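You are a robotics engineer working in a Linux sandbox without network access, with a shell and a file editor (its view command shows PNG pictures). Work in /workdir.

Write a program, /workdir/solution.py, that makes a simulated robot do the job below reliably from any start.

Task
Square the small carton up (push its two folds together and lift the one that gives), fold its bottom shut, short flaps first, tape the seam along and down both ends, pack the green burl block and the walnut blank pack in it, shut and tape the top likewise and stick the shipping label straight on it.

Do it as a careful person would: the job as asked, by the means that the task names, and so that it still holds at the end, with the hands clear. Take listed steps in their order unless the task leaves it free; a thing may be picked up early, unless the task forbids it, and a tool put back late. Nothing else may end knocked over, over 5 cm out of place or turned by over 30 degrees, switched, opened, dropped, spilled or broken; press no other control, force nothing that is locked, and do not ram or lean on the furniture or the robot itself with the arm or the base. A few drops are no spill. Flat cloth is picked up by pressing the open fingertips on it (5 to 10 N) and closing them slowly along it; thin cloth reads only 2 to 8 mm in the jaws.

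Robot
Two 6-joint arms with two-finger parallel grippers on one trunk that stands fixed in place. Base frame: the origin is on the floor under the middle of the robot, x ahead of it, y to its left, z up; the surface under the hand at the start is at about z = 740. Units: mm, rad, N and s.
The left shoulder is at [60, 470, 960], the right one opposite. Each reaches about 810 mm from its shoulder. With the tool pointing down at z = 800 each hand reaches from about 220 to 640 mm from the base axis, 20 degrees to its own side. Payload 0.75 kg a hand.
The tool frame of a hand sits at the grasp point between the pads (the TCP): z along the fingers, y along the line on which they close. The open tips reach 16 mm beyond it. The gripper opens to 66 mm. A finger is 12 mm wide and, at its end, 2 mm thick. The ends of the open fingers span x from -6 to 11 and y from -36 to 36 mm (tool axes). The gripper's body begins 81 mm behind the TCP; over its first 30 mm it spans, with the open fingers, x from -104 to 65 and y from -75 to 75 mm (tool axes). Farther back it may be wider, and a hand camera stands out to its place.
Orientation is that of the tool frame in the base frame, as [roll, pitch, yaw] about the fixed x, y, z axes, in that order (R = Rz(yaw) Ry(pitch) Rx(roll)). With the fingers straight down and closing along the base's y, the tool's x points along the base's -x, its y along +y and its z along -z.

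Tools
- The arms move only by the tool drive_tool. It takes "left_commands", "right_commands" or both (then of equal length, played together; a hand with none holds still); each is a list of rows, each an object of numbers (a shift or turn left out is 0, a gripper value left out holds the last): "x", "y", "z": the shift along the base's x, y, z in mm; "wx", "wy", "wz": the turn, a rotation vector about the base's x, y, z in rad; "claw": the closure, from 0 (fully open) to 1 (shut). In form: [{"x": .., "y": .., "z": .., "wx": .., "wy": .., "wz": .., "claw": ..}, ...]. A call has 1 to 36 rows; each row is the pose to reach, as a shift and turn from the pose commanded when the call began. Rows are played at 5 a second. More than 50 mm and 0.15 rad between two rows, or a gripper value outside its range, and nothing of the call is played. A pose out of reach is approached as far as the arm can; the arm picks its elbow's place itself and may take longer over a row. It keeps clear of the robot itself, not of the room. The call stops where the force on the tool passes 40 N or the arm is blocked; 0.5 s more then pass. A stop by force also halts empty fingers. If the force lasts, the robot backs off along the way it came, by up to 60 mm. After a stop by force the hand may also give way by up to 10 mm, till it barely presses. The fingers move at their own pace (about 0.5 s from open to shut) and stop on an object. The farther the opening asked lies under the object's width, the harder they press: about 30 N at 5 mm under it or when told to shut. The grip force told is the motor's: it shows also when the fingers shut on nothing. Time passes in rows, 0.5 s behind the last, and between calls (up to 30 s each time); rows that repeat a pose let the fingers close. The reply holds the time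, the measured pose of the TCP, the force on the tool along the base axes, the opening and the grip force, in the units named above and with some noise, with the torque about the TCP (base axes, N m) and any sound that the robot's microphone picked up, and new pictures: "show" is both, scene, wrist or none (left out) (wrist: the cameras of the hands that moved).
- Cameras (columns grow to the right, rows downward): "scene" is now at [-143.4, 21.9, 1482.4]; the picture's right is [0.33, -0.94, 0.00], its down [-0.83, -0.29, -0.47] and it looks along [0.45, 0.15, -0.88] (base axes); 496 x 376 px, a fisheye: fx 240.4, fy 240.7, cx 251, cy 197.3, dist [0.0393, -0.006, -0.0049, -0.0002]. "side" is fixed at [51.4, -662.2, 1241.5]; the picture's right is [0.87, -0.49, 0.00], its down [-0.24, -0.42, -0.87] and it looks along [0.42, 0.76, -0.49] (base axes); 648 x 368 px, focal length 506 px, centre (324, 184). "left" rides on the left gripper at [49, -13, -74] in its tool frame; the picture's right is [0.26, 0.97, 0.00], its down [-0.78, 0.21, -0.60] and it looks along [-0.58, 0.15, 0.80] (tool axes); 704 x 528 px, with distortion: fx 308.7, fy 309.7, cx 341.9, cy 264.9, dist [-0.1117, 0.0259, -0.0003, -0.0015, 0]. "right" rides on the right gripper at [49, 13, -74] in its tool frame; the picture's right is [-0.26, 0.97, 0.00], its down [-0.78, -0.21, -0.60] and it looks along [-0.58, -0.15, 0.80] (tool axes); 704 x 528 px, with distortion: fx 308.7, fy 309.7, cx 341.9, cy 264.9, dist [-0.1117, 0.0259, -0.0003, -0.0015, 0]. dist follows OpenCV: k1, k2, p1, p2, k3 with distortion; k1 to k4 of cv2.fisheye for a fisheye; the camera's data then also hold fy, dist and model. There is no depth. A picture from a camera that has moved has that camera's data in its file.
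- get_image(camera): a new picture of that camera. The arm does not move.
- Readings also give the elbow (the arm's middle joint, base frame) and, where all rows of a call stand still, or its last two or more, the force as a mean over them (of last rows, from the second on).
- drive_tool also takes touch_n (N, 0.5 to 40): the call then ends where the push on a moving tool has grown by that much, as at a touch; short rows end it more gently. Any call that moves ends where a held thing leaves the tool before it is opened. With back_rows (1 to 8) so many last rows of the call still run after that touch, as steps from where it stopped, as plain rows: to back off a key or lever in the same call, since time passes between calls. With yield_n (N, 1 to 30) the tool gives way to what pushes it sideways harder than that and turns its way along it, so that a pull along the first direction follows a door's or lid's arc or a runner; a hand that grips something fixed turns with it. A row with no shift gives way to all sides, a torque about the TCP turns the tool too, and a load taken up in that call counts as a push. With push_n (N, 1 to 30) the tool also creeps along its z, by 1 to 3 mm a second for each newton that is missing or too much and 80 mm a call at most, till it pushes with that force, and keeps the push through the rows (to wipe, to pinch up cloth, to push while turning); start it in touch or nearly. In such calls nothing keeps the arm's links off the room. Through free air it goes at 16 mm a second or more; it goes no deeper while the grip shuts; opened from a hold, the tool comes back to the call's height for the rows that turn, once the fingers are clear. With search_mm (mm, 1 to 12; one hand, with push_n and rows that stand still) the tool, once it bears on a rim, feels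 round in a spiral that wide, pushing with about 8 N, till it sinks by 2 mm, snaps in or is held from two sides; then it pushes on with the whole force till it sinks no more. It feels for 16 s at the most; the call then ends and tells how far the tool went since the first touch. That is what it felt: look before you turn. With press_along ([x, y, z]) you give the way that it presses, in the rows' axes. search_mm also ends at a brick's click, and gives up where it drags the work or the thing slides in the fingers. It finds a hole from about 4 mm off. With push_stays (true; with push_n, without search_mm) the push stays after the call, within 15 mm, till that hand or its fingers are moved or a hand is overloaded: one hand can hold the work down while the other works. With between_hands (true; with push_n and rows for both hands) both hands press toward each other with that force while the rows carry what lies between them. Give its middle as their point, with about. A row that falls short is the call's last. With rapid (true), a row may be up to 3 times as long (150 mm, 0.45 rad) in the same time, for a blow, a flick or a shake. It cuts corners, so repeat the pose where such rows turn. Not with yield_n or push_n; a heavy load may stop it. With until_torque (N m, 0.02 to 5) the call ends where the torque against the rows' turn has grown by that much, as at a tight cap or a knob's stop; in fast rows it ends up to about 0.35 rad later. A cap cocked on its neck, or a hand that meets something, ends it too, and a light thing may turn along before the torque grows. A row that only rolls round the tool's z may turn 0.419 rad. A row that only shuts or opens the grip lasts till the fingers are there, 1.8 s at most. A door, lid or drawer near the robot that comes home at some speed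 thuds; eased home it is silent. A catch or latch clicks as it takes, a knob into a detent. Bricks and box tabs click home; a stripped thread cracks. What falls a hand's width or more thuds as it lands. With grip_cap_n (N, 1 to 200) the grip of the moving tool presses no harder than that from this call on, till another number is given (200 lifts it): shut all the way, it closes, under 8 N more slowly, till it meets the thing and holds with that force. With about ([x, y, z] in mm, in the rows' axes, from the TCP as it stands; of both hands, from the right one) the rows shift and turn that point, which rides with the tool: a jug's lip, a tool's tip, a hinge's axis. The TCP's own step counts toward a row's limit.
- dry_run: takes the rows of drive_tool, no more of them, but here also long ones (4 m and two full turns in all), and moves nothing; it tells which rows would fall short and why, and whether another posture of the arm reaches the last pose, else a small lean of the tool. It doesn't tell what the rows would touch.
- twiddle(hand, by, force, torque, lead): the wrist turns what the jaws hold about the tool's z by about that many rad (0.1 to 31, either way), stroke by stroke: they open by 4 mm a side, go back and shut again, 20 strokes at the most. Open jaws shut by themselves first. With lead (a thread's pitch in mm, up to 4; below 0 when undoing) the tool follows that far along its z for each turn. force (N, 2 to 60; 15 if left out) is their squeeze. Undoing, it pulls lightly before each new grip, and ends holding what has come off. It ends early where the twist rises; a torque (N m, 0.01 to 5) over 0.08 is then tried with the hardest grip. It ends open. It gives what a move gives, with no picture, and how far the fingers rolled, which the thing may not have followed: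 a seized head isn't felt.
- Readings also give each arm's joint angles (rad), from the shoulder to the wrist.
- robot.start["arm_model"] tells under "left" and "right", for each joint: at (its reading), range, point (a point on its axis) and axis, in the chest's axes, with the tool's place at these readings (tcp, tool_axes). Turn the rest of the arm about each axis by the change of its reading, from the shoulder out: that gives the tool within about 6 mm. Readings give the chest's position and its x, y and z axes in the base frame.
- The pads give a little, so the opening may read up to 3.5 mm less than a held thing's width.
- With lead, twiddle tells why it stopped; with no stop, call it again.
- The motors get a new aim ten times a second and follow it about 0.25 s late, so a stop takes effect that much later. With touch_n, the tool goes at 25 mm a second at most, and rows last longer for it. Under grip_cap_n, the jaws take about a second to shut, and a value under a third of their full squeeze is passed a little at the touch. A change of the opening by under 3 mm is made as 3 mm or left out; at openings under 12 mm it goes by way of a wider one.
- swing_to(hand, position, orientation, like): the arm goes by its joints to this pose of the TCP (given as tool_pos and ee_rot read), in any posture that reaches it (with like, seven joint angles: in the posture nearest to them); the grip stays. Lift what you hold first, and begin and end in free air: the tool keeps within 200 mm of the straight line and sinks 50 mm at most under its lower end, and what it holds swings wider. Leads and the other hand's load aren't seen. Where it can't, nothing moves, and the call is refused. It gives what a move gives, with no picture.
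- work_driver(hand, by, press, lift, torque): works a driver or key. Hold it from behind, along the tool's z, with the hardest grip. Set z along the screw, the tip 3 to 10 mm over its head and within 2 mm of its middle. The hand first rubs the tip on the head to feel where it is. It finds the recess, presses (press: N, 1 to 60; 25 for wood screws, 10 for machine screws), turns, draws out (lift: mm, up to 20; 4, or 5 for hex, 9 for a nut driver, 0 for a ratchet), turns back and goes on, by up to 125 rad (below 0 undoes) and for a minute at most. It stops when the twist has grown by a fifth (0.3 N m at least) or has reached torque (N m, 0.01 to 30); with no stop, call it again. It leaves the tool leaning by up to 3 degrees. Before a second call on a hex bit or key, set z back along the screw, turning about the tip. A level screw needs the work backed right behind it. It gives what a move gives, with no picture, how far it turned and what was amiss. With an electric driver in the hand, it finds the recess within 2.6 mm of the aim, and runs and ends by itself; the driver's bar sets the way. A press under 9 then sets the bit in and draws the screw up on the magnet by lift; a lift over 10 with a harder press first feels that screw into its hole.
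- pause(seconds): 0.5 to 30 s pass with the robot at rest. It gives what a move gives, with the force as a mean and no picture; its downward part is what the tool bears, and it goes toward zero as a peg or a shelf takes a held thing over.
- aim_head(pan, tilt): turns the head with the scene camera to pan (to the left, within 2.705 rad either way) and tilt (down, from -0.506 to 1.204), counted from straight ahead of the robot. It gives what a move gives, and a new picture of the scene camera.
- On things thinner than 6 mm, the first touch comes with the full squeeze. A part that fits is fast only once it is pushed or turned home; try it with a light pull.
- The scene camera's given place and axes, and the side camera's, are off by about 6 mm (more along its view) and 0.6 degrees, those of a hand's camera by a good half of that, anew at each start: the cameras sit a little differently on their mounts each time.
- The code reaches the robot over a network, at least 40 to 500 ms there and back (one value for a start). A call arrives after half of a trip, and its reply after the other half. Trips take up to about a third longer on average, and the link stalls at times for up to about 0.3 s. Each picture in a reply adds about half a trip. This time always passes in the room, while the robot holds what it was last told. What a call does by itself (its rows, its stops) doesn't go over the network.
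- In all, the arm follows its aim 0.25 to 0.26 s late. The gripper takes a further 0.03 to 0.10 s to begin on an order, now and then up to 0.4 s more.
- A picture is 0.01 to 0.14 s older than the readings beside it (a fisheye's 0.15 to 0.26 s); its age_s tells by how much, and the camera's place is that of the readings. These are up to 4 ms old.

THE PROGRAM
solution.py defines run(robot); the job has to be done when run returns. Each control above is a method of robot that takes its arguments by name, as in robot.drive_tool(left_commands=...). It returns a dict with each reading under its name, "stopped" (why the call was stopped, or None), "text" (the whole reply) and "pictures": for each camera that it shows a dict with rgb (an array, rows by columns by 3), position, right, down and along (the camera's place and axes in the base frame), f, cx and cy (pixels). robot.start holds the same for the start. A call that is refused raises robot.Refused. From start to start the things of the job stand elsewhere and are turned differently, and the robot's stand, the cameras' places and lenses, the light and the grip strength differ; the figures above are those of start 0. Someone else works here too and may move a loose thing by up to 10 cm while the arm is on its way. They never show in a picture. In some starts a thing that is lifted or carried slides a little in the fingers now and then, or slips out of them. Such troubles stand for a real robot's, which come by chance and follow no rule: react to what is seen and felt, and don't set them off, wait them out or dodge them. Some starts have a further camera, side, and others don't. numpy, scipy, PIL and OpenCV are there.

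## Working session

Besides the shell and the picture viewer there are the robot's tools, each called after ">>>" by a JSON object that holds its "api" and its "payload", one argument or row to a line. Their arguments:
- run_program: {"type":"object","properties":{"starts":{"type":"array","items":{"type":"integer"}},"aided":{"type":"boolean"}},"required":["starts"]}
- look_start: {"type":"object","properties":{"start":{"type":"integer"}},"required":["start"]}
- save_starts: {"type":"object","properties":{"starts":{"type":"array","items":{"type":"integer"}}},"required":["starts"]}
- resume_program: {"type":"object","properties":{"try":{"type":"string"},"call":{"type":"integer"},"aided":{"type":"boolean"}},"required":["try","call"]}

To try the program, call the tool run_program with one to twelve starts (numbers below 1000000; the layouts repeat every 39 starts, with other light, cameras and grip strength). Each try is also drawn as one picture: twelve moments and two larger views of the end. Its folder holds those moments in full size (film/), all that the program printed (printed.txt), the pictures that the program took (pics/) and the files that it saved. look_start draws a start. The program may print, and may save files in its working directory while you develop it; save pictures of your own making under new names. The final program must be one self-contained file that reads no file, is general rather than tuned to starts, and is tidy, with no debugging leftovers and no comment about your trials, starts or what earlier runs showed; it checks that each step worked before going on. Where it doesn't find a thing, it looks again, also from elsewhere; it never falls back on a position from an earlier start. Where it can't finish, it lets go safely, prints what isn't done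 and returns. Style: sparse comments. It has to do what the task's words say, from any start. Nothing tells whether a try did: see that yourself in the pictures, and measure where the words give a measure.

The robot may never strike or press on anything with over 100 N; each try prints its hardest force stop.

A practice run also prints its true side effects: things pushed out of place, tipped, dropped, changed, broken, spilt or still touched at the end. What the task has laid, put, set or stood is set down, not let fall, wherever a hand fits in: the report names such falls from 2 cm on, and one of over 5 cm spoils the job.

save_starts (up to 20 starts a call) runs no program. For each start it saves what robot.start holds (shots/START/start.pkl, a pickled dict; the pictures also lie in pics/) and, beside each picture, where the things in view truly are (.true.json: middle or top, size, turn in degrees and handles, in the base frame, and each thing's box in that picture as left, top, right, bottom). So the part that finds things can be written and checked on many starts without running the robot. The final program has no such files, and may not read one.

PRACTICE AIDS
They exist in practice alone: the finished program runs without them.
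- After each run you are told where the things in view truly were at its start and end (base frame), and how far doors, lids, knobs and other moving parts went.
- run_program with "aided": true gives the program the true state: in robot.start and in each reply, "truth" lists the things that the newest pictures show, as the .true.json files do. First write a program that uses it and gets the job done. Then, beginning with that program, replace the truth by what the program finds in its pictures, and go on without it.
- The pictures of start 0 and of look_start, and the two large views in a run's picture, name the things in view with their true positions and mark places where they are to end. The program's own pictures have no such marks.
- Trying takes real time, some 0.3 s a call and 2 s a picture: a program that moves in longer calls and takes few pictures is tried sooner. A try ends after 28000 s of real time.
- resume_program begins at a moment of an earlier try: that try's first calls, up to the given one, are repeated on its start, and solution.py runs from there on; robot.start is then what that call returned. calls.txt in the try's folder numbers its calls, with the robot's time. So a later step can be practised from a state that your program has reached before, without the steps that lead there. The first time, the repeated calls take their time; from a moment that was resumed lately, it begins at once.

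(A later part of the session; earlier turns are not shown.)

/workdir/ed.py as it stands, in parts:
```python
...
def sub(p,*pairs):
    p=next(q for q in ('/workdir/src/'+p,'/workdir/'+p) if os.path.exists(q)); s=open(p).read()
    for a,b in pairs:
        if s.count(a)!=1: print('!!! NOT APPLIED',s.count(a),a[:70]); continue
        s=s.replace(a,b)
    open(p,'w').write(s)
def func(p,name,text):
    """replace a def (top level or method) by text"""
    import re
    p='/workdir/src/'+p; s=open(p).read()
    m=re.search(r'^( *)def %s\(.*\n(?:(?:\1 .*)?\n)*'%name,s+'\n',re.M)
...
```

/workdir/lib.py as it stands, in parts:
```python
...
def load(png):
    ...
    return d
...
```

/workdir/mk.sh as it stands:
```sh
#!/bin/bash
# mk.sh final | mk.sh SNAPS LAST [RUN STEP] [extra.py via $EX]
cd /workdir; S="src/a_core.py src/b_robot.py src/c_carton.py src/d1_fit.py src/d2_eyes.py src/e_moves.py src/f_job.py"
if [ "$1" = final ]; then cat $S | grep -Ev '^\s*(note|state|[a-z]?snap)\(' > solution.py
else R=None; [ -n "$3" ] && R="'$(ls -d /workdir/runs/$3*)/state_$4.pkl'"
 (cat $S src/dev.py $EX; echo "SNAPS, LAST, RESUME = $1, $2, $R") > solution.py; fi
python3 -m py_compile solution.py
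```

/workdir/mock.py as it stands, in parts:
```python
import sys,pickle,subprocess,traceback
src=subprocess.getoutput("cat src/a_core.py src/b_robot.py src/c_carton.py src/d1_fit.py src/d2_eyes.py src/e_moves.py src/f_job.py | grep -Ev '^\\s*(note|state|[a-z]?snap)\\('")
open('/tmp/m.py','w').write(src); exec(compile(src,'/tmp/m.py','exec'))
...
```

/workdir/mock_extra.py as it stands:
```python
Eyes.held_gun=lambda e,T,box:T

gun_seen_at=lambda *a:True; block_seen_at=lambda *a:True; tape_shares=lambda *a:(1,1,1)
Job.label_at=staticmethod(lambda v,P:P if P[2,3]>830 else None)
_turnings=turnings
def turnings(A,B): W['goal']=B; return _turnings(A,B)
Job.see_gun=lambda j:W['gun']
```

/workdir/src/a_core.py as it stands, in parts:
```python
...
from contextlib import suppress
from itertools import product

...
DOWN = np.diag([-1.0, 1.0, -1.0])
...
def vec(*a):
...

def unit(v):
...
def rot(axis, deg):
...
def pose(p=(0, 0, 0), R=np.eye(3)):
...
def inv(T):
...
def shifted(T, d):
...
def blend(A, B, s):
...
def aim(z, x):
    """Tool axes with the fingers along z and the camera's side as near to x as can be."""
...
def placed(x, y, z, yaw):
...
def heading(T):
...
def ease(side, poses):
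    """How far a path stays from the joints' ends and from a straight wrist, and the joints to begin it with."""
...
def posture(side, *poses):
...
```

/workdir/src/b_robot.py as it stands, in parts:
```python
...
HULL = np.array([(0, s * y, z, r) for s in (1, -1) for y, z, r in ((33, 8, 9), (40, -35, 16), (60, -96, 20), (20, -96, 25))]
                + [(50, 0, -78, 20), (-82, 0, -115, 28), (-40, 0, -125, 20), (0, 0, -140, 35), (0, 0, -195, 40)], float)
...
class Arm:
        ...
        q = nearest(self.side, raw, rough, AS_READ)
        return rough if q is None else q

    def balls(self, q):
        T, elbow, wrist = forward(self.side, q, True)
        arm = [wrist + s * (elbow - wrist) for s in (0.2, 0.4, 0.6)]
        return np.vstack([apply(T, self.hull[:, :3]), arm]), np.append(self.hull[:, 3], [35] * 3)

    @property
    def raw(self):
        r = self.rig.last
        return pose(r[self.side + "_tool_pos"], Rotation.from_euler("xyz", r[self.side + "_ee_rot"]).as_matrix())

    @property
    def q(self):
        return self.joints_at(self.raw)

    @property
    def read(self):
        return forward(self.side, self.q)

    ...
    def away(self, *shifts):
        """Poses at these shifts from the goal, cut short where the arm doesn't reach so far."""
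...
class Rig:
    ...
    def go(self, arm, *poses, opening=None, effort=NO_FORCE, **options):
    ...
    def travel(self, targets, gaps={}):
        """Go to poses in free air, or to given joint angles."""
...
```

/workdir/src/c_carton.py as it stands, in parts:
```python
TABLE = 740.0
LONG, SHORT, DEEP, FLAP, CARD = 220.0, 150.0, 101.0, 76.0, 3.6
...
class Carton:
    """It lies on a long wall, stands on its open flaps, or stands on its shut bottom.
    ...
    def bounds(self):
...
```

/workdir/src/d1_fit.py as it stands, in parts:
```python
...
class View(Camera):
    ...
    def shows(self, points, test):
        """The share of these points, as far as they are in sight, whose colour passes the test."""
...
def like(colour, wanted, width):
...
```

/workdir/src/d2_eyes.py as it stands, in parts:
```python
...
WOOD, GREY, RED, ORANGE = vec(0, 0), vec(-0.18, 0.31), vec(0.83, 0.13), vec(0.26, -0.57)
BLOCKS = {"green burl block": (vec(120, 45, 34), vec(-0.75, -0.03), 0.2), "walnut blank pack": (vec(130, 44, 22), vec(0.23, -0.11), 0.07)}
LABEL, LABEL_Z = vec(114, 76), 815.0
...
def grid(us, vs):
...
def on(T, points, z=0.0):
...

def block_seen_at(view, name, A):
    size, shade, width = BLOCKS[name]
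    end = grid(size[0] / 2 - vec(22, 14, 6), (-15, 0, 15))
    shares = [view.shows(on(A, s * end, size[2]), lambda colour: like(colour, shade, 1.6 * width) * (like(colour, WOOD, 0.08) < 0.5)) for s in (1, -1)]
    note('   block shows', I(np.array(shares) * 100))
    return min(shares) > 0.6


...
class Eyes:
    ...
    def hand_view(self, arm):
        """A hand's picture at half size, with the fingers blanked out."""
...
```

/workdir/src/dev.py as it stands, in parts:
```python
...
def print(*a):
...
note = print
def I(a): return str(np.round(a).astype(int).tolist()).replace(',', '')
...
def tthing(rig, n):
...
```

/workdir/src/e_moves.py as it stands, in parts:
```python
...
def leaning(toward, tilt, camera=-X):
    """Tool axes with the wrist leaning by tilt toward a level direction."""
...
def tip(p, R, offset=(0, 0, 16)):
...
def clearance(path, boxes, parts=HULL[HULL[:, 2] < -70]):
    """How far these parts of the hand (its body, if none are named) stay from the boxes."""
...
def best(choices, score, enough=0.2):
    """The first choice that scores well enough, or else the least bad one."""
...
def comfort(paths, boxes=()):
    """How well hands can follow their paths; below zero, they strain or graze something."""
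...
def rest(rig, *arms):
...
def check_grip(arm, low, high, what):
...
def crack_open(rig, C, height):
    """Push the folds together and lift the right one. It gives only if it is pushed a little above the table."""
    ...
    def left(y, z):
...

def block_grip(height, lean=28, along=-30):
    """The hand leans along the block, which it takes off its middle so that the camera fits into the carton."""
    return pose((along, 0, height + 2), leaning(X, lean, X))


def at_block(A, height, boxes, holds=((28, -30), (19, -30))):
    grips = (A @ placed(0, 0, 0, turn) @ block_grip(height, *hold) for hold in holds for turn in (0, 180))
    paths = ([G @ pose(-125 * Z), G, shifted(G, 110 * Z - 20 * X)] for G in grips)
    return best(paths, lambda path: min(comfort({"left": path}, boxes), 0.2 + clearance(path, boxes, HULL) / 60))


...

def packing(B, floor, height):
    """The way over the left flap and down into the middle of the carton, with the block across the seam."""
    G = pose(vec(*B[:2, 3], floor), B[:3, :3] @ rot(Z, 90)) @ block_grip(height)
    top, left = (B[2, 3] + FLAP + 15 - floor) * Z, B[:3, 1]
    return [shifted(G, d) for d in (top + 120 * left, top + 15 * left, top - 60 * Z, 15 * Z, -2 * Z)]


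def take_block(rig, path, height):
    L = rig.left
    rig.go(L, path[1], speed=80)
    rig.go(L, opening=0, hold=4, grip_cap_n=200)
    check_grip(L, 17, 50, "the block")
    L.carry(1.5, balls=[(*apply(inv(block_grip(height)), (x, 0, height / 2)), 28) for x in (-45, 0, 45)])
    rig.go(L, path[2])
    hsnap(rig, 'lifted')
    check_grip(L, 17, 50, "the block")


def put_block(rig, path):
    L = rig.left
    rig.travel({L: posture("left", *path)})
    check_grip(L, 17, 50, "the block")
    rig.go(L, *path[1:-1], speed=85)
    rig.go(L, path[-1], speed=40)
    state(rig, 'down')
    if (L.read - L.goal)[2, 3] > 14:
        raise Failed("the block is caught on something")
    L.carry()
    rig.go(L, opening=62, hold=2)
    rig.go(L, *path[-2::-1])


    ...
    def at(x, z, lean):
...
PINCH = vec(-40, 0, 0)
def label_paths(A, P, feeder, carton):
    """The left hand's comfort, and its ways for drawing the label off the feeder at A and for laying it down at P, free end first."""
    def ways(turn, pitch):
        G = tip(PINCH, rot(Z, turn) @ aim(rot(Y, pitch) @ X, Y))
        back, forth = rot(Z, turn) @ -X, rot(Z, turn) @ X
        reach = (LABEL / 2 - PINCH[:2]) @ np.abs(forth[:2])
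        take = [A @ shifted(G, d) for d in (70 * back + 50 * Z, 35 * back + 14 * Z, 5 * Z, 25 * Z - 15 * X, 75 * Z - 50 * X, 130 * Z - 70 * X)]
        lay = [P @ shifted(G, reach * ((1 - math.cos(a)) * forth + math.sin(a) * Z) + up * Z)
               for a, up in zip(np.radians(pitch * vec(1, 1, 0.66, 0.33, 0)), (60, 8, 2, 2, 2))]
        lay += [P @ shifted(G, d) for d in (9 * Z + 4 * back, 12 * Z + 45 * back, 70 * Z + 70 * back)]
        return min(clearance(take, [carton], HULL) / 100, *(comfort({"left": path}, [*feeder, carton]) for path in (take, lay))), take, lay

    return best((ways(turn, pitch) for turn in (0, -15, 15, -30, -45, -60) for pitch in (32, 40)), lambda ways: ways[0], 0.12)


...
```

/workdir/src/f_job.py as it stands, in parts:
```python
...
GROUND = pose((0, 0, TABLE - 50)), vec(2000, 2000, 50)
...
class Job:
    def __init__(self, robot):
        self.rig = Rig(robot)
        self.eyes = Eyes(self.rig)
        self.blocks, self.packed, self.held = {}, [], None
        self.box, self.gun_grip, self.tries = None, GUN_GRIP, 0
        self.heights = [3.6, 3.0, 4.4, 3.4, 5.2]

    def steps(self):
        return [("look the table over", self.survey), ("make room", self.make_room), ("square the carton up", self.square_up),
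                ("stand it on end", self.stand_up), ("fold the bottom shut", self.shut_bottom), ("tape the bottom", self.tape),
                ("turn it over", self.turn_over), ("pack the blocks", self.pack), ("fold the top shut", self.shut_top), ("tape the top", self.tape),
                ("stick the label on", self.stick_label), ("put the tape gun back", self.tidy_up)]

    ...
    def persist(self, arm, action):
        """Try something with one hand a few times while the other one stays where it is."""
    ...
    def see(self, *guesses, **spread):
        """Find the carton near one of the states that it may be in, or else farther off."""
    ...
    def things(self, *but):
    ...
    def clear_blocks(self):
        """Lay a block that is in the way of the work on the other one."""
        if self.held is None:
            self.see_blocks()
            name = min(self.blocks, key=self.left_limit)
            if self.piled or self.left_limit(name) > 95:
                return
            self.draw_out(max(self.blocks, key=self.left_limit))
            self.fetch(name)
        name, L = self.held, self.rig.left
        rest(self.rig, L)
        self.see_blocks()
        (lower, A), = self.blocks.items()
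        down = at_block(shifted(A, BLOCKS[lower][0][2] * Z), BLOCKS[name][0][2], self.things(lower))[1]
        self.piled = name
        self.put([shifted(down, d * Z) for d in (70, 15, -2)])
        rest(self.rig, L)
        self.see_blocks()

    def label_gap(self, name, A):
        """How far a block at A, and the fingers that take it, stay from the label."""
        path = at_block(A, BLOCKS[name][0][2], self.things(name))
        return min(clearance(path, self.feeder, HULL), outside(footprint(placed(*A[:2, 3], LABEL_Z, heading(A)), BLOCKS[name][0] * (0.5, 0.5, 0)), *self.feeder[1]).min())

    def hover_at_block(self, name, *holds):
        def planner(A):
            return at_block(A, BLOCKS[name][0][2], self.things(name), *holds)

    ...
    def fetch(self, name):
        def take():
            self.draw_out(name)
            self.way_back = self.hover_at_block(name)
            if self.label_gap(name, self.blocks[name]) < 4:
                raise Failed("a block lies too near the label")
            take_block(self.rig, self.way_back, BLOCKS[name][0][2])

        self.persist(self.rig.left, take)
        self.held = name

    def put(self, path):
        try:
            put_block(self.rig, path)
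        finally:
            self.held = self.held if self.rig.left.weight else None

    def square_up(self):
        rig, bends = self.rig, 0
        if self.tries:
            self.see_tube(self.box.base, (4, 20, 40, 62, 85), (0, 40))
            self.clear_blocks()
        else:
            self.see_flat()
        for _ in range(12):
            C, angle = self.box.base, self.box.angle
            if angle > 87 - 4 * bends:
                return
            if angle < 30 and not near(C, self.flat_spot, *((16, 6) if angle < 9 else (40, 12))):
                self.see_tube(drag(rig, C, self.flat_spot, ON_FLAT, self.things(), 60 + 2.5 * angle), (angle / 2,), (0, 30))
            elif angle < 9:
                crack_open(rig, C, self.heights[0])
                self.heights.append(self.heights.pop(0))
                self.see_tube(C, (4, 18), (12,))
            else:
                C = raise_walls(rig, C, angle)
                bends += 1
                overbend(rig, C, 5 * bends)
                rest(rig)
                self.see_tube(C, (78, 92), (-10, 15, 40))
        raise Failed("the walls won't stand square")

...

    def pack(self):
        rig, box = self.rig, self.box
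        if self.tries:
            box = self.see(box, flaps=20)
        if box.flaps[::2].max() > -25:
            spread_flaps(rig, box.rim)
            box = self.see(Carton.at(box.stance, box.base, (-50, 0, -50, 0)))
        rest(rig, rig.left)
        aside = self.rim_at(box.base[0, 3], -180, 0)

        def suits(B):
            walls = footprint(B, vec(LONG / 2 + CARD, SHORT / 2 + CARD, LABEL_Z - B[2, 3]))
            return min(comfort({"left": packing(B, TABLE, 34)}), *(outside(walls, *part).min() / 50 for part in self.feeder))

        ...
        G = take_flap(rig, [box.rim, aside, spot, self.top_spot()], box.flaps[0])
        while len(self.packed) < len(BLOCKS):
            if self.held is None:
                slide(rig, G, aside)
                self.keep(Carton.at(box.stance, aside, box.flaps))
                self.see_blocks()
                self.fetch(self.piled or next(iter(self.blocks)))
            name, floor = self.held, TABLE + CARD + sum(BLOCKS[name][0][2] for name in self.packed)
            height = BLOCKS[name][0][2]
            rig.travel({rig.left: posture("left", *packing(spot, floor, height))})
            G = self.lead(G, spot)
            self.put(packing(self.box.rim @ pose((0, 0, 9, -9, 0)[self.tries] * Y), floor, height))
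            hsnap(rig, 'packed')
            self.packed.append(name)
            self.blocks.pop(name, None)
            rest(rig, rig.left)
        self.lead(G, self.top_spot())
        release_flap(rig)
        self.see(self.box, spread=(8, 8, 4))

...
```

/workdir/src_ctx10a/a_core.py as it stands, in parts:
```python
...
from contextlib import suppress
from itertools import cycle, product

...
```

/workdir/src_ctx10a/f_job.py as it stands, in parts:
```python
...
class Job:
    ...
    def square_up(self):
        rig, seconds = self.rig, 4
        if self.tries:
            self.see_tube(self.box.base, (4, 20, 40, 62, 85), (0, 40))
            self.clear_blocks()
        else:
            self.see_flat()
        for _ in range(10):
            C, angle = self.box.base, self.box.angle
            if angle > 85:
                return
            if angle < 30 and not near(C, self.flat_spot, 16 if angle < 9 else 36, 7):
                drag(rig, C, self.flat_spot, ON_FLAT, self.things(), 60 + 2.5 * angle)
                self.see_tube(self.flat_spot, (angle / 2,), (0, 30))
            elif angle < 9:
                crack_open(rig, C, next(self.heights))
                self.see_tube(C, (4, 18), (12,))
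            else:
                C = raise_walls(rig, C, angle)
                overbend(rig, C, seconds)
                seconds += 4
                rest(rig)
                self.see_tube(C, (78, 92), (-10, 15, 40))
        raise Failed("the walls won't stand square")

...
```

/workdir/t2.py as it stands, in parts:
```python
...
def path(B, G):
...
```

```bash
cd /workdir && cat q71.py; cat ed.py; head -c 600 lib.py; ls v | head -30
```

```text
from plib import *
LAY=pickle.load(open('layouts.pkl','rb'))
for s in range(39):
    W=LAY[s]; x=max(350,{200:230,250:264,300:312}[W['edge']]+96); A=W['label']
    feeder=[(A @ pose((26, 0, -38)), vec(59, 60, 38)), (A, vec(*LABEL / 2, 1))]
    out=[]
    for dy in (10,-25,-45,-55,-75,-100):
        box=Carton.at('on bottom',placed(max(365,x),-85+dy,TABLE,-33),(90,)*4); P=box.rim@pose((0,-30,CARD))
        boxes=[*feeder,box.bounds()]
        sc,take,lay=label_paths(A,P,feeder,boxes[2])
        c=[comfort({'left':p},boxes) for p in (take,lay)]
        out.append('%.2f cl%.0f'%(sc,clearance(take,boxes[2:],HULL)))
        if sc>0.11 and dy==10: break
    if len(out)>1: print(s,np.round(A[:2,3]),round(heading(A)),x,' | '.join(out))
import os
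def sub(p,*pairs):
    p=next(q for q in ('/workdir/src/'+p,'/workdir/'+p) if os.path.exists(q)); s=open(p).read()
    for a,b in pairs:
        if s.count(a)!=1: print('!!! NOT APPLIED',s.count(a),a[:70]); continue
        s=s.replace(a,b)
    open(p,'w').write(s)
def func(p,name,text):
    """replace a def (top level or method) by text"""
    import re
    p='/workdir/src/'+p; s=open(p).read()
    m=re.search(r'^( *)def %s\(.*\n(?:(?:\1 .*)?\n)*'%name,s+'\n',re.M)
    old=m[0].rstrip('\n'); open(p,'w').write(s.replace(old,text.strip('\n')))
import json, pickle, glob, sys
exec(open('/workdir/src/a_core.py').read())
from scipy.optimize import least_squares
from PIL import Image, ImageDraw
np.set_printoptions(precision=1, suppress=True, linewidth=200)
def load(png):
    d = json.load(open(png[:-4] + '.json'))
    d = d.get('camera', d) if isinstance(d.get('camera'), dict) else d
    d['rgb'] = np.array(Image.open(png).convert('RGB'))
    return d
def ortho(cam, T, u0, u1, v0, v1, s=2.0, grid=20):
    us, vs = np.arange(u0, u1, 1 / s), np.arange(v1, v0, -1 / s)
    U, V = np.meshgrid(us, vs)
    px = cam.project(apply(T, np.stack([U,a.png
b.png
c.png
cal.png
f.png
m.png
m_left_0.png
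m_left_12.png
m_left_24.png
m_left_36.png
m_right_0.png
m_right_12.png
m_right_24.png
m_right_36.png
m_scene_0.png
m_scene_12.png
m_scene_24.png
m_scene_36.png
m_side_0.png
m_side_12.png
m_side_24.png
m_side_36.png
```

```bash
cd /workdir && cat plib.py; cat > q76.py <<'E'
from plib import *
LAY=pickle.load(open('layouts.pkl','rb'))
def ways(A,P,feeder,carton,turn,pitch):
    G = tip(PINCH, rot(Y, pitch) @ rot(Z, turn) @ aim(X, Y))
    back, reach = unit(G[:3, 2] * (-1, -1, 0)), LABEL[0] / 2 - PINCH[0]
    take = [A @ shifted(G, d) for d in (70 * back + 50 * Z, 35 * back + 14 * Z, 5 * Z, 25 * Z - 15 * X, 75 * Z - 50 * X, 130 * Z - 70 * X)]
    lay = [P @ shifted(G, reach * ((1 - math.cos(a)) * X + math.sin(a) * Z) + up * Z)
           for a, up in zip(np.radians(pitch * vec(1, 1, 0.66, 0.33, 0)), (60, 8, 2, 2, 2))]
    lay += [P @ shifted(G, d) for d in (9 * Z + 4 * back, 12 * Z + 45 * back, 70 * Z + 70 * back)]
    return clearance(take, [carton], HULL) / 100, ease('left',take)[0], clearance(take,[*feeder,carton])/60, ease('left',lay)[0], clearance(lay,[*feeder,carton])/60
for s in range(39):
    W=LAY[s]; x=max(350,{200:230,250:264,300:312}[W['edge']]+96); A=W['label']
    feeder=[(A @ pose((26, 0, -38)), vec(59, 60, 38)), (A, vec(*LABEL / 2, 1))]
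    box=Carton.at('on bottom',placed(max(365,x),-85-{10:75,30:75,27:45}.get(s,0),TABLE,-33),(90,)*4); P=box.rim@pose((0,-30,CARD))
    r={(t,p):ways(A,P,feeder,box.bounds(),t,p) for t in (0,-15,15,-30,-45,-60) for p in (32,40,48)}
    ok=[k for k,v in r.items() if min(v)>=0.12]
    if (0,32) not in ok and (0,40) not in ok: print(s,np.round(A[:2,3]),round(heading(A)),np.round(np.array(r[0,32])*100),ok[:4],max(r,key=lambda k:min(r[k])),'%.2f'%max(map(min,r.values())))
E
python3 q76.py
```

```text
from lib import *
import time
for f in ('b_robot','c_carton','d1_fit','d2_eyes','e_moves'): exec(open('/workdir/src/%s.py'%f).read())
class Fake:
    def __init__(s,st): s.start=st
def shot(s):
    st=pickle.load(open(f'shots/{s}/start.pkl','rb')); return Eyes(Rig(Fake(st))),st['pictures']['scene'],{t['name']:t for t in json.load(open(f'shots/{s}/pics/000_scene.true.json'))['things']}
def draw(view,edges,p,half=60,sc=5,solids=None):
    u,v=view.project(np.array(p,float)).astype(int); rgb=view.rgb.copy(); rgb[view.hidden>0]//=2; rgb[view.hidden>0,2]+=60
    im=Image.fromarray(rgb).crop((u-half,v-half,u+half,v+half)).resize((int(2*half*sc),)*2,Image.BICUBIC); d=ImageDraw.Draw(im)
    if solids is not None: edges=edges[~screened(view.T[:3,3],edges.mean(1),solids)]
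    for a,b in (view.project(edges)-(u-half,v-half)+.5)*sc: d.line([*(a*.8+b*.2),*(a*.2+b*.8)],fill=(0,255,255))
    return im

NAMES = ['front', 'left', 'back', 'right']
def truth_carton(seen, mem):
    get = lambda n, d=0: mem['small carton ' + n]['now'] if 'small carton ' + n in mem else d
    ang = next((seen['small carton %s wall' % n]['now'] if n != 'back' else 180 - seen['small carton back wall']['now'] for n in NAMES[1:] if 'small carton %s wall' % n in seen), get('left wall', 90))
    up, lo = [get(n + ' top flap') for n in NAMES], [get(n + ' bottom flap') for n in NAMES]
    names = ['small carton'] + ['small carton %s wall' % n for n in NAMES[1:]] + ['small carton %s %s flap' % (n, e) for e in ('top', 'bottom') for n in NAMES]
    pairs = [(P[0][:3, 3], seen[n]['centre']) for n, P in zip(names, panels(ang, up, lo)) if n in seen]
    if len(pairs) < 4: return None
    A, B = (np.array(a, float) for a in zip(*pairs))
    Rm = Rotation.align_vectors(B - B.mean(0), A - A.mean(0))[0].as_matrix()
    F = pose(B.mean(0) - Rm @ A.mean(0), Rm)
    if F[2, 1] > 0.99:
        C = F @ pose((-75 * math.cos(math.radians(ang)) * -1, 0, 0), LYING.T)
        return Carton('lying', (*C[:2, 3], heading(C), ang, 0, *up))
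    if F[2, 2] < -0.99:
        C = F @ pose(R=rot(Y, 180)); return Carton('on flaps', (*F[:2, 3], heading(C), 180 - ang, F[2, 3] - 866.5, lo[0], lo[3], lo[2], lo[1]))
    if F[2, 2] > 0.99: return Carton('on bottom', (*F[:2, 3], heading(F), ang, F[2, 3] - 794.1, *up))
def frames(run, cam='scene'):
    run = sorted(glob.glob('/workdir/runs/%s*/' % run), key=len)[0]
    log = pickle.load(open(run + 'log.pkl', 'rb')); files = sorted(glob.glob(run + 'pics/*_%s.png' % cam), key=lambda f: int(f.split('/')[-1].split('_')[0]))
    ents = []; last = None; mem = {}
    for e in log:
        r = e['reply']
        if 'left_tool_pos' in r: last = r
        seen = {t['name']: t for t in r.get('truth', [])}; mem = {**mem, **seen}
        if cam in e['pics']: ents.append((e, last, seen, mem))
    for f, (e, last, seen, mem) in zip(files[-len(ents):], ents):
        if last: yield f, e, last, seen, mem
def note(*a): pass
def I(a): return str(np.round(a).astype(int).tolist()).replace(',', '')
7 [547. 206.] -25 [142.   8. 106.  30.  50.] [(-15, 32), (15, 32), (15, 40), (15, 48)] (15, 32) 0.30
10 [546.  31.] 28 [ -22. -900.  -36.   30.   50.] [(-15, 48)] (-15, 48) 0.21
13 [562. 233.] -22 [164.   7. 106.  30.  50.] [(-15, 32), (15, 32), (15, 40), (15, 48)] (15, 32) 0.30
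15 [511. 251.] -24 [173.  -1. 106.  30.  50.] [(-15, 32), (15, 32), (15, 40), (15, 48)] (15, 32) 0.30
22 [494.  61.] -2 [ 5. 30.  8. 30. 50.] [(-15, 32), (-15, 40), (-15, 48)] (-15, 32) 0.20
24 [554. 204.] -28 [151.  -8. 106.  30.  50.] [(-15, 32), (15, 32), (15, 40), (15, 48)] (15, 32) 0.30
30 [548. -20.] 2 [-5. 17. -9. 30. 50.] [(-15, 32), (-15, 40), (-15, 48)] (-15, 48) 0.29
```

```bash
cd /workdir && python3 - <<'E'
import pickle,numpy as np
L=pickle.load(open('/workdir/runs/093_start10/log.pkl','rb'))
std={'time_s','stopped','text','truth','chest position','chest axes','head pan, tilt','stops so far'}
for e in L:
    r=e['reply']
    if 452<=e['n']<=460 and 'left_tool_pos' in r: print(e['n'],e['name'],r['left_tool_pos'],r['left_contact_force'],r['left_moment'],np.delete(r['left_joint angles'],2),len(e['args'].get('left_commands',[])),{k:v for k,v in r.items() if k not in std and not k.startswith(('left_','right_')) and 'allow' not in k},r['stopped'], {k:round(v) for k,v in e['args'].get('left_commands',[{}])[-1].items() if k in 'xyz'},e['args'].get('position'))
E
```

```text
452 drive_tool [428.8, -7.8, 869.0] [-1.5, 4.2, 0.4] [0.02, 0.0, -0.04] [ 1.162  0.93   0.951 -0.902  1.257  0.155] 25 {} None {'x': 190, 'y': -503, 'z': -234} None
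453 drive_tool [499.3, 11.4, 824.4] [-3.0, 4.5, 1.0] [0.01, -0.03, 0.05] [ 1.038  1.077  0.819 -0.923  1.155  0.094] 9 {} None {'x': 72, 'y': 21, 'z': -45} None
454 drive_tool [502.1, 10.9, 834.1] [-7.1, 8.3, 11.6] [-0.1, -0.4, 0.18] [ 1.038  1.073  0.801 -0.937  1.173  0.089] 6 {} None {'x': 0, 'y': 0, 'z': 0} None
455 drive_tool [437.6, -23.3, 936.2] [-0.5, 1.0, -1.7] [0.0, -0.06, 0.0] [ 1.159  0.979  0.623 -0.846  1.445 -0.08 ] 14 {} None {'x': -68, 'y': -35, 'z': 132} None
456 drive_tool [398.7, 104.3, 946.2] [1.0, -3.1, -0.3] [0.04, 0.04, 0.02] [ 1.126  0.429  1.595 -0.953  1.148  0.258] 5 {} None {'x': -34, 'y': 134, 'z': -6} None
458 drive_tool [321.3, -192.6, 967.3] [2.7, -6.6, -0.1] [0.0, 0.02, 0.01] [ 1.285  0.915  0.644 -0.445  0.836 -0.951] 16 {} None {'x': -80, 'y': -299, 'z': 38} None
459 swing_to [325.0, -191.0, 966.4] [2.6, -6.9, 0.2] [0.07, 0.05, 0.01] [ 1.279  0.908  0.661 -0.447  0.822 -0.946] 0 {} None {} [328.10760224398723, -189.7792592639031, 999.1937932199857]
460 drive_tool [312.8, -176.5, 870.4] [-1.9, 3.1, 8.5] [-0.12, -0.08, 0.21] [ 1.295  0.888  1.051 -0.803  0.492 -0.508] 17 {} None {'x': -21, 'y': 13, 'z': -134} None
```

```bash
cd /workdir && python3 - <<'E'
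from PIL import Image
import json
ims=[]
for s,c in ((1,'left'),(28,'left'),(4,'left'),(1,'scene')):
    try:
        im=Image.open(f'shots/{s}/pics/000_{c}.png').convert('RGB'); T=json.load(open(f'shots/{s}/pics/000_{c}.true.json'))['things']
    except Exception as e: print(e); continue
    b=[t['box'] for t in T if 'burl' in t['name'] or 'walnut' in t['name']]
    x0,y0,x1,y1=min(a[0] for a in b)-10,min(a[1] for a in b)-10,max(a[2] for a in b)+10,max(a[3] for a in b)+10
    im=im.crop((x0,y0,x1,y1)); ims.append(im.resize((int(im.width*230/im.height),230),Image.BICUBIC))
W=Image.new('RGB',(sum(i.width for i in ims),230)); x=0
for i in ims: W.paste(i,(x,0)); x+=i.width
W.save('v/a.png'); print(W.size)
E
```

```text
(1056, 230)
```

View /workdir/v/a.png

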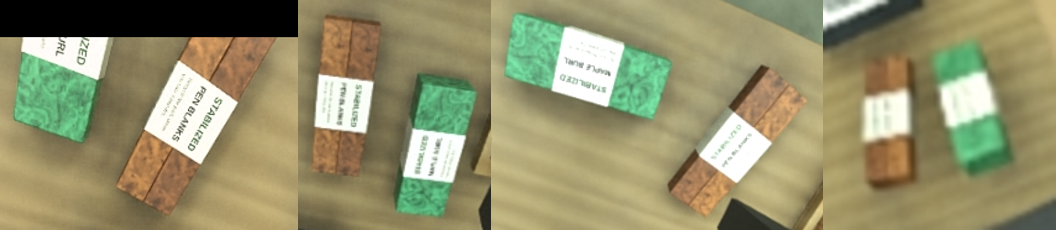

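```bash
cd /workdir && cat > /tmp/e1.py <<'E'
import sys; sys.path.insert(0,'/workdir')
from ed import *
func('e_moves.py','block_grip','''
def block_grip(lean=28, along=-30):
    """The hand leans along the block, which it takes off its middle so that the camera fits into the carton."""
    return pose((along, 0, 24), leaning(X, lean, X))
''')
sub('e_moves.py',
("def at_block(A, height, boxes,","def at_block(A, boxes,"),
("block_grip(height, *hold)","block_grip(*hold)"),
("def packing(B, floor, height):","def packing(B, floor):"),
("rot(Z, 90)) @ block_grip(height)","rot(Z, 90)) @ block_grip()"),
("def take_block(rig, path, height):","def take_block(rig, path):"),
("inv(block_grip(height)), (x, 0, height / 2))","inv(block_grip()), (x, 0, 15))"),
("if (L.read - L.goal)[2, 3] > 14:","if (L.read - L.goal)[2, 3] > 26:"),
('''        G = tip(PINCH, rot(Z, turn) @ aim(rot(Y, pitch) @ X, Y))
        back, forth = rot(Z, turn) @ -X, rot(Z, turn) @ X
        reach = (LABEL / 2 - PINCH[:2]) @ np.abs(forth[:2])
''','''        # The hand turns within the plane of its pads, or else they would twist the label.
        G = tip(PINCH, rot(Y, pitch) @ rot(Z, turn) @ aim(X, Y))
        back, reach = unit(G[:3, 2] * (-1, -1, 0)), LABEL[0] / 2 - PINCH[0]
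'''),
("(1 - math.cos(a)) * forth +","(1 - math.cos(a)) * X +"),
("for turn in (0, -15, 15, -30, -45, -60) for pitch in (32, 40))","for pitch in (32, 40, 48) for turn in (0, 15, -15, -30))"),
)
sub('f_job.py',
("self.blocks, self.packed, self.held = {}, [], None","self.blocks, self.packed, self.taken = {}, [], None"),
("    def steps(self):",'''    @property
    def held(self):
        return self.taken if self.rig.left.weight else None

    def steps(self):'''),
("BLOCKS[lower][0][2] * Z), BLOCKS[name][0][2], self.things(lower))","BLOCKS[lower][0][2] * Z), self.things(lower))"),
("self.put([shifted(down","put_block(self.rig, [shifted(down"),
("path = at_block(A, BLOCKS[name][0][2], self.things(name))","path = at_block(A, self.things(name))"),
("return at_block(A, BLOCKS[name][0][2], self.things(name), *holds)","return at_block(A, self.things(name), *holds)"),
('''            take_block(self.rig, self.way_back, BLOCKS[name][0][2])

        self.persist(self.rig.left, take)
        self.held = name

    def put(self, path):
        try:
            put_block(self.rig, path)
        finally:
            self.held = self.held if self.rig.left.weight else None
''','''            take_block(self.rig, self.way_back)

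        self.taken = name
        self.persist(self.rig.left, take)
'''),
('''                crack_open(rig, C, self.heights[0])
                self.heights.append(self.heights.pop(0))
''','''                crack_open(rig, C, next(self.heights))
'''),
("self.heights = [3.6, 3.0, 4.4, 3.4, 5.2]","self.heights = cycle((3.6, 3.0, 4.4, 3.4, 5.2))"),
("packing(B, TABLE, 34)","packing(B, TABLE)"),
('''            height = BLOCKS[name][0][2]
            rig.travel({rig.left: posture("left", *packing(spot, floor, height))})''','''            rig.travel({rig.left: posture("left", *packing(spot, floor))})'''),
("self.put(packing(self.box.rim @ pose((0, 0, 9, -9, 0)[self.tries] * Y), floor, height))","put_block(rig, packing(self.box.rim @ pose((0, 0, 9, -9, 0)[self.tries] * Y), floor))"),
('''            box = self.see(box, flaps=20)
''','''            box = self.see(box, flaps=20)
            self.look_inside()
'''),
("    def pack(self):",'''    def look_inside(self):
        """A block that has slipped may have fallen into the carton."""
        rig, B = self.rig, self.box.rim
        rig.travel({rig.right: B @ pose((-50, 0, 160), DOWN)}, {rig.right: 66})
        view = self.eyes.hand_view(rig.right)
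        self.packed += [name for name in BLOCKS if name not in (*self.packed, self.held) and block_inside(view, name, B)]
        rest(rig, rig.right)

    def pack(self):'''),
)
sub('a_core.py',("from itertools import product","from itertools import cycle, product"))
func('d2_eyes.py','block_seen_at','''
def block_colour(name):
    _, shade, width = BLOCKS[name]
    return lambda colour: like(colour, shade, 1.6 * width) * (like(colour, WOOD, 0.08) < 0.5)


def block_seen_at(view, name, A):
    size = BLOCKS[name][0]
    end = grid(size[0] / 2 - vec(22, 14, 6), (-15, 0, 15))
    shares = [view.shows(on(A, s * end, size[2]), block_colour(name)) for s in (1, -1)]
    note('   block shows', I(np.array(shares) * 100))
    return min(shares) > 0.6


def block_inside(view, name, B):
    share = view.shows(on(B, grid(range(-96, 97, 8), range(-64, 65, 8)), 30 - DEEP), block_colour(name))
    note('   inside', name, '%.2f' % share)
    return share > 0.08
''')
E
python3 /tmp/e1.py; grep -n "height" src/f_job.py src/e_moves.py | cut -c1-140; sed -i 's/^def fetch(j,n).*/def fetch(j,n): _fetch(j,n); W["blocks"].pop(n); W["held"]=n/' mock.py; grep -E "^== (7|10) " runs/093_*/out.txt | sed 's/runs.093_//; s/.out.txt:==//; s/ t=.*//; s/[a-z ]*: call//' | tr '\n' ';'
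```

```text
src/f_job.py:33:        self.heights = cycle((3.6, 3.0, 4.4, 3.4, 5.2))
src/f_job.py:299:                crack_open(rig, C, next(self.heights))
src/e_moves.py:115:def crack_open(rig, C, height):
src/e_moves.py:134:    level = right(-274, r[2] + height)
start0 7 280;start0 10 435;start1 7 382;start1 10 513;start10 7 311;start10 10 441;start19 7 321;start19 10 454;start24 7 322;start24 10 484;start26 7 380;start26 10 507;start27 7 416;start27 10 559;start28 7 352;start28 10 486;start30 7 308;start30 10 436;start4 7 332;start4 10 475;start6 7 355;start6 10 495;start7 7 318;start7 10 449;
```

```bash
cd /workdir && cat > ex/m2.py <<'E'
_pack, _take_block, _put_block = Job.pack, take_block, put_block
PLAN = {}
def pack(self):
    if not PLAN:
        rng = np.random.default_rng(int(self.gun_home[0, 3] * 100))
        PLAN.update(job=self, rng=rng, **{n: ['edge'] * int(rng.random() < 0.7) + ['wait'] * int(rng.random() < 0.4) + ['over'] * int(rng.random() < 0.35) for n in BLOCKS})
    _pack(self)
    self.look_inside()
Job.pack = pack
def let_fall(rig, tag):
    L = rig.left; w = L.weight; L.weight = 0
    rig.go(L, opening=62, hold=3); rig.go(L, *L.away(25 * Z)); rig.go(L, opening=0, hold=3); L.weight = w
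    print('  DROP', tag, PLAN['job'].taken[:5], I(L.read[:3, 3]), tthing(rig, PLAN['job'].taken))
def take_block(rig, path):
    _take_block(rig, path)
    todo = PLAN and PLAN[PLAN['job'].taken]
    if todo and todo[0] == 'edge':
        todo.pop(0)
        A = path[1] @ inv(block_grip())
        T = best((shifted(A @ pose(R=rot(X, a)) @ block_grip(), 85 * Z - 20 * X) for a in (58, -58)), lambda T: comfort({'left': [path[2], T]}, [GROUND] + PLAN['job'].things(*BLOCKS)), 0.05)
        rig.go(rig.left, T)
        let_fall(rig, 'edge')
        check_grip(rig.left, 17, 50, "the block")
def put_block(rig, path):
    todo = PLAN and PLAN[PLAN['job'].taken]
    if todo:
        kind = todo.pop(0)
        rig.travel({rig.left: posture("left", *path)})
        if kind == 'over': rig.go(rig.left, blend(path[0], path[1], PLAN['rng'].uniform(0.4, 1)))
        let_fall(rig, kind)
    _put_block(rig, path)
E
echo "Job.look_inside=lambda j:None" >> mock_extra.py; python3 mock.py 1 7 10 13 22 30 27 2>&1 | grep -v spots | cut -c1-330; EX=ex/m2.py ./mk.sh 1 11
```

```text
7 P
10 P margin right shut_top/shut/fold_short_flaps/approach/travel 3; shove[ 365. -185.] stick_label/fetch_label 0;
13 P
22 P drew make_room/clear_blocks/persist/take/draw_out 39; shove[ 335. -150.] turn_over 0;
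30 P shove[ 375. -150.] turn_over 0; shove[ 365. -130.] stick_label/fetch_label 0;
27  shove[ 355. -150.] turn_over 0; margin right shut_top/shut/fold_short_flaps/approach/travel 3; shove[ 365. -130.] stick_label/fetch_label 0;
```

```bash
cd /workdir && rm -rf src_ctx16b && cp -r src src_ctx16b
```

```text
(no output)
```

>>> {"api": "run_program", "payload": {
  "starts": [202,205,208,210,217,219,222,225,226,228,229,231],
  "aided": true
}}

```text
start 202: the program ran to its end; ended at 738 s after 376 calls; force stops 0; side effects: ship pack on the floor; ship pack was dropped, not set down; walnut blank pack was let fall 73 cm into its place; picture: runs/094_start202/film.png
truly, at the start (base frame, mm): small carton middle [406.0, -130.0, 742.0], turned -115.0 degrees; green burl block middle [342.0, 103.0, 757.0], turned -26.0 degrees; small carton inside top [365.0, -112.0, 818.0], turned -115.0 degrees; walnut blank pack middle [395.0, 255.0, 751.0], turned -49.0 degrees; shipping label middle [547.0, 205.0, 815.0], turned -115.0 degrees; small carton front bottom flap middle [325.0, -93.0, 742.0], turned to 0.0 degrees (shut 90.0, open 0.0); small carton back bottom flap middle [262.0, -230.0, 751.0], turned to 0.0 degrees (shut 90.0, open 0.0); small carton left bottom flap middle [343.0, -63.0, 748.0], turned to 0.0 degrees (shut 90.0, open 0.0); small carton back wall middle [343.0, -267.0, 751.0], turned to 178.0 degrees (shut 90.0, open 0.0); small carton left wall middle [420.0, -98.0, 748.0], turned to 2.0 degrees (shut 90.0, open 0.0); maple pen blank middle [347.0, 365.0, 785.0], turned -90.0 degrees; small carton front top flap middle [486.0, -167.0, 742.0], turned to 0.0 degrees (shut 90.0, open 0.0); small carton left top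 flap middle [498.0, -134.0, 748.0], turned to 0.0 degrees (shut 90.0, open 0.0); small carton back top flap middle [424.0, -304.0, 751.0], turned to 0.0 degrees (shut 90.0, open 0.0); label feeder middle [571.0, 195.0, 777.0], turned -115.0 degrees; blue sealing ring middle [281.0, 381.0, 767.0], turned -90.0 degrees
truly, at the end (base frame, mm): small carton middle [347.0, -258.0, 792.0], turned -180.0 degrees; green burl block middle [344.0, -182.0, 761.0], turned 91.0 degrees; small carton inside top [346.0, -181.0, 748.0], turned -180.0 degrees; walnut blank pack middle [0.0, 401.0, 11.0], turned -57.0 degrees; shipping label middle [547.0, 205.0, 815.0], turned -115.0 degrees; small carton front top flap middle [347.0, -280.0, 874.0], turned to -35.0 degrees (shut 90.0, open 0.0); maple pen blank middle [347.0, 455.0, 785.0], turned -90.0 degrees; black dial gauge middle [347.0, 600.0, 787.0], turned -90.0 degrees; maple pen blank middle [347.0, 410.0, 785.0], turned -90.0 degrees; inlet valve middle [342.0, 542.0, 774.0], turned -90.0 degrees; blue sealing ring middle [281.0, 381.0, 767.0], turned -90.0 degrees; maple pen blank middle [347.0, 365.0, 785.0], turned -90.0 degrees; fittings board middle [315.0, 490.0, 755.0], turned -90.0 degrees; small carton right top flap middle [237.0, -183.0, 878.0], turned to -0.0 degrees (shut 90.0, open 0.0); red tape gun middle [450.0, -572.0, 769.0], turned -126.0 degrees; chamber lid middle [512.0, 530.0, 760.0], turned -90.0 degrees
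truly, parts that move: small carton front bottom flap turns from 90 (shut) to 0 (open) degrees: 0 at the start, -1 to 90.4 on the way, 89.9 at the end; small carton back bottom flap turns from 90 (shut) to 0 (open) degrees: 0 at the start, 0 to 90.3 on the way, 89.9 at the end; small carton left bottom flap turns from 90 (shut) to 0 (open) degrees: 0 at the start, 0 to 143.6 on the way, 89.7 at the end; small carton back wall turns from 90 (shut) to 0 (open) degrees: 178 at the start, 45 to 178 on the way, 87.8 at the end; small carton left wall turns from 90 (shut) to 0 (open) degrees: 2 at the start, 2 to 135 on the way, 92.2 at the end; small carton front top flap turns from 90 (shut) to 0 (open) degrees: 0 at the start, -75.2 to 5.5 on the way, -35 at the end; small carton left top flap turns from 90 (shut) to 0 (open) degrees: 0 at the start, 0 to 0 on the way, 0 at the end; small carton back top flap turns from 90 (shut) to 0 (open) degrees: 0 at the start, -68.7 to 7.7 on the way, -33.2 at the end

start 205: the program ran to its end; ended at 815 s after 392 calls; force stops 0; side effects: ship block on the floor; ship block was dropped, not set down; green burl block was let fall 71 cm into its place; picture: runs/094_start205/film.png
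truly, at the start (base frame, mm): green burl block middle [393.0, 25.0, 757.0], turned -106.0 degrees; small carton inside top [453.0, -179.0, 818.0], turned -91.0 degrees; walnut blank pack middle [283.0, 101.0, 751.0], turned -95.0 degrees; shipping label middle [546.0, 31.0, 815.0], turned -62.0 degrees; small carton front bottom flap middle [409.0, -178.0, 742.0], turned to 0.0 degrees (shut 90.0, open 0.0); small carton back bottom flap middle [405.0, -328.0, 751.0], turned to 0.0 degrees (shut 90.0, open 0.0); small carton left bottom flap middle [413.0, -143.0, 748.0], turned to 0.0 degrees (shut 90.0, open 0.0); small carton back wall middle [494.0, -330.0, 751.0], turned to 178.0 degrees (shut 90.0, open 0.0); small carton left wall middle [498.0, -145.0, 748.0], turned to 2.0 degrees (shut 90.0, open 0.0); small carton front top flap middle [586.0, -182.0, 742.0], turned to 0.0 degrees (shut 90.0, open 0.0); small carton left top flap middle [583.0, -147.0, 748.0], turned to 0.0 degrees (shut 90.0, open 0.0); small carton back top flap middle [583.0, -332.0, 751.0], turned to 0.0 degrees (shut 90.0, open 0.0); maple pen blank middle [347.0, 265.0, 785.0], turned -90.0 degrees; red tape gun middle [464.0, -496.0, 769.0], turned -13.0 degrees; blue sealing ring middle [281.0, 281.0, 767.0], turned -90.0 degrees; maple pen blank middle [347.0, 310.0, 785.0], turned -90.0 degrees
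truly, at the end (base frame, mm): small carton middle [369.0, -258.0, 792.0], turned -180.0 degrees; green burl block middle [235.0, 203.0, 22.0], turned -180.0 degrees; small carton inside top [369.0, -181.0, 748.0], turned -180.0 degrees; walnut blank pack middle [283.0, 100.0, 751.0], turned -95.0 degrees; shipping label middle [546.0, 31.0, 815.0], turned -62.0 degrees; black dial gauge middle [347.0, 500.0, 787.0], turned -90.0 degrees; small carton front top flap middle [369.0, -284.0, 871.0], turned to -42.2 degrees (shut 90.0, open 0.0); wide steel washer middle [281.0, 449.0, 767.0], turned -90.0 degrees; inlet valve middle [342.0, 442.0, 774.0], turned -90.0 degrees; wide steel washer middle [281.0, 393.0, 767.0], turned -90.0 degrees; maple pen blank middle [347.0, 355.0, 785.0], turned -90.0 degrees; push-in hose tail middle [347.0, 398.0, 769.0], turned -90.0 degrees; blue sealing ring middle [281.0, 337.0, 767.0], turned -90.0 degrees; fittings board middle [315.0, 390.0, 755.0], turned -90.0 degrees; small carton right top flap middle [255.0, -182.0, 877.0], turned to -0.0 degrees (shut 90.0, open 0.0); maple pen blank middle [347.0, 310.0, 785.0], turned -90.0 degrees
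truly, parts that move: small carton front bottom flap turns from 90 (shut) to 0 (open) degrees: 0 at the start, -1.1 to 90.5 on the way, 90 at the end; small carton back bottom flap turns from 90 (shut) to 0 (open) degrees: 0 at the start, -2.3 to 90.4 on the way, 90 at the end; small carton left bottom flap turns from 90 (shut) to 0 (open) degrees: 0 at the start, 0 to 143.1 on the way, 89.7 at the end; small carton back wall turns from 90 (shut) to 0 (open) degrees: 178 at the start, 45 to 178 on the way, 91.5 at the end; small carton left wall turns from 90 (shut) to 0 (open) degrees: 2 at the start, 2 to 135 on the way, 88.5 at the end; small carton front top flap turns from 90 (shut) to 0 (open) degrees: 0 at the start, -77.1 to 4.2 on the way, -42.2 at the end; small carton left top flap turns from 90 (shut) to 0 (open) degrees: 0 at the start, 0 to 0.2 on the way, 0.2 at the end; small carton back top flap turns from 90 (shut) to 0 (open) degrees: 0 at the start, -61.9 to 8.3 on the way, -30.3 at the end

start 208: the program ran to its end; ended at 771 s after 353 calls; force stops 0; side effects: ship pack on the floor; ship pack was dropped, not set down; picture: runs/094_start208/film.png
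truly, at the start (base frame, mm): small carton middle [438.0, -68.0, 742.0], turned -87.0 degrees; green burl block middle [398.0, 131.0, 757.0], turned -40.0 degrees; small carton inside top [394.0, -70.0, 818.0], turned -87.0 degrees; walnut blank pack middle [419.0, 268.0, 751.0], turned 25.0 degrees; shipping label middle [562.0, 233.0, 815.0], turned -112.0 degrees; maple pen blank middle [397.0, 365.0, 785.0], turned -90.0 degrees; blue sealing ring middle [331.0, 381.0, 767.0], turned -90.0 degrees; maple pen blank middle [397.0, 410.0, 785.0], turned -90.0 degrees; small carton left bottom flap middle [352.0, -37.0, 748.0], turned to 0.0 degrees (shut 90.0, open 0.0); small carton front bottom flap middle [350.0, -73.0, 742.0], turned to 0.0 degrees (shut 90.0, open 0.0); small carton left wall middle [436.0, -33.0, 748.0], turned to 2.0 degrees (shut 90.0, open 0.0); small carton back bottom flap middle [358.0, -222.0, 751.0], turned to 0.0 degrees (shut 90.0, open 0.0); label feeder middle [586.0, 224.0, 777.0], turned -112.0 degrees; blue sealing ring middle [331.0, 437.0, 767.0], turned -90.0 degrees; maple pen blank middle [397.0, 455.0, 785.0], turned -90.0 degrees; small carton back wall middle [446.0, -218.0, 751.0], turned to 178.0 degrees (shut 90.0, open 0.0)
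truly, at the end (base frame, mm): small carton middle [368.0, -257.0, 792.0], turned 180.0 degrees; green burl block middle [364.0, -177.0, 761.0], turned -90.0 degrees; small carton inside top [368.0, -181.0, 748.0], turned 180.0 degrees; walnut blank pack middle [-181.0, 468.0, 11.0], turned -145.0 degrees; shipping label middle [562.0, 233.0, 815.0], turned -112.0 degrees; small carton front top flap middle [368.0, -277.0, 876.0], turned to -31.5 degrees (shut 90.0, open 0.0); blue sealing ring middle [331.0, 437.0, 767.0], turned -90.0 degrees; maple pen blank middle [397.0, 455.0, 785.0], turned -90.0 degrees; black dial gauge middle [397.0, 600.0, 787.0], turned -90.0 degrees; maple pen blank middle [397.0, 410.0, 785.0], turned -90.0 degrees; inlet valve middle [392.0, 542.0, 774.0], turned -90.0 degrees; fittings board middle [365.0, 490.0, 755.0], turned -90.0 degrees; maple pen blank middle [397.0, 365.0, 785.0], turned -90.0 degrees; small carton right top flap middle [255.0, -181.0, 877.0], turned to -0.0 degrees (shut 90.0, open 0.0); red tape gun middle [450.0, -572.0, 769.0], turned -126.0 degrees; small carton right wall middle [255.0, -180.0, 792.0], turned to 89.5 degrees (shut 90.0, open 0.0)
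truly, parts that move: small carton left bottom flap turns from 90 (shut) to 0 (open) degrees: 0 at the start, 0 to 143.8 on the way, 89.7 at the end; small carton front bottom flap turns from 90 (shut) to 0 (open) degrees: 0 at the start, 0 to 90.7 on the way, 90 at the end; small carton left wall turns from 90 (shut) to 0 (open) degrees: 2 at the start, 2 to 135 on the way, 89.5 at the end; small carton back bottom flap turns from 90 (shut) to 0 (open) degrees: 0 at the start, 0 to 90.7 on the way, 90 at the end; small carton back wall turns from 90 (shut) to 0 (open) degrees: 178 at the start, 45 to 178 on the way, 90.5 at the end; small carton left top flap turns from 90 (shut) to 0 (open) degrees: 0 at the start, 0 to 0 on the way, 0 at the end; small carton front top flap turns from 90 (shut) to 0 (open) degrees: 0 at the start, -75.3 to 5.4 on the way, -31.5 at the end; small carton back top flap turns from 90 (shut) to 0 (open) degrees: 0 at the start, -60.2 to 7.4 on the way, -29.3 at the end

start 210: the program ran to its end; ended at 1235 s after 606 calls; force stops 2, the hardest at 45 N; side effects: ship pack was dropped, not set down; picture: runs/094_start210/film.png
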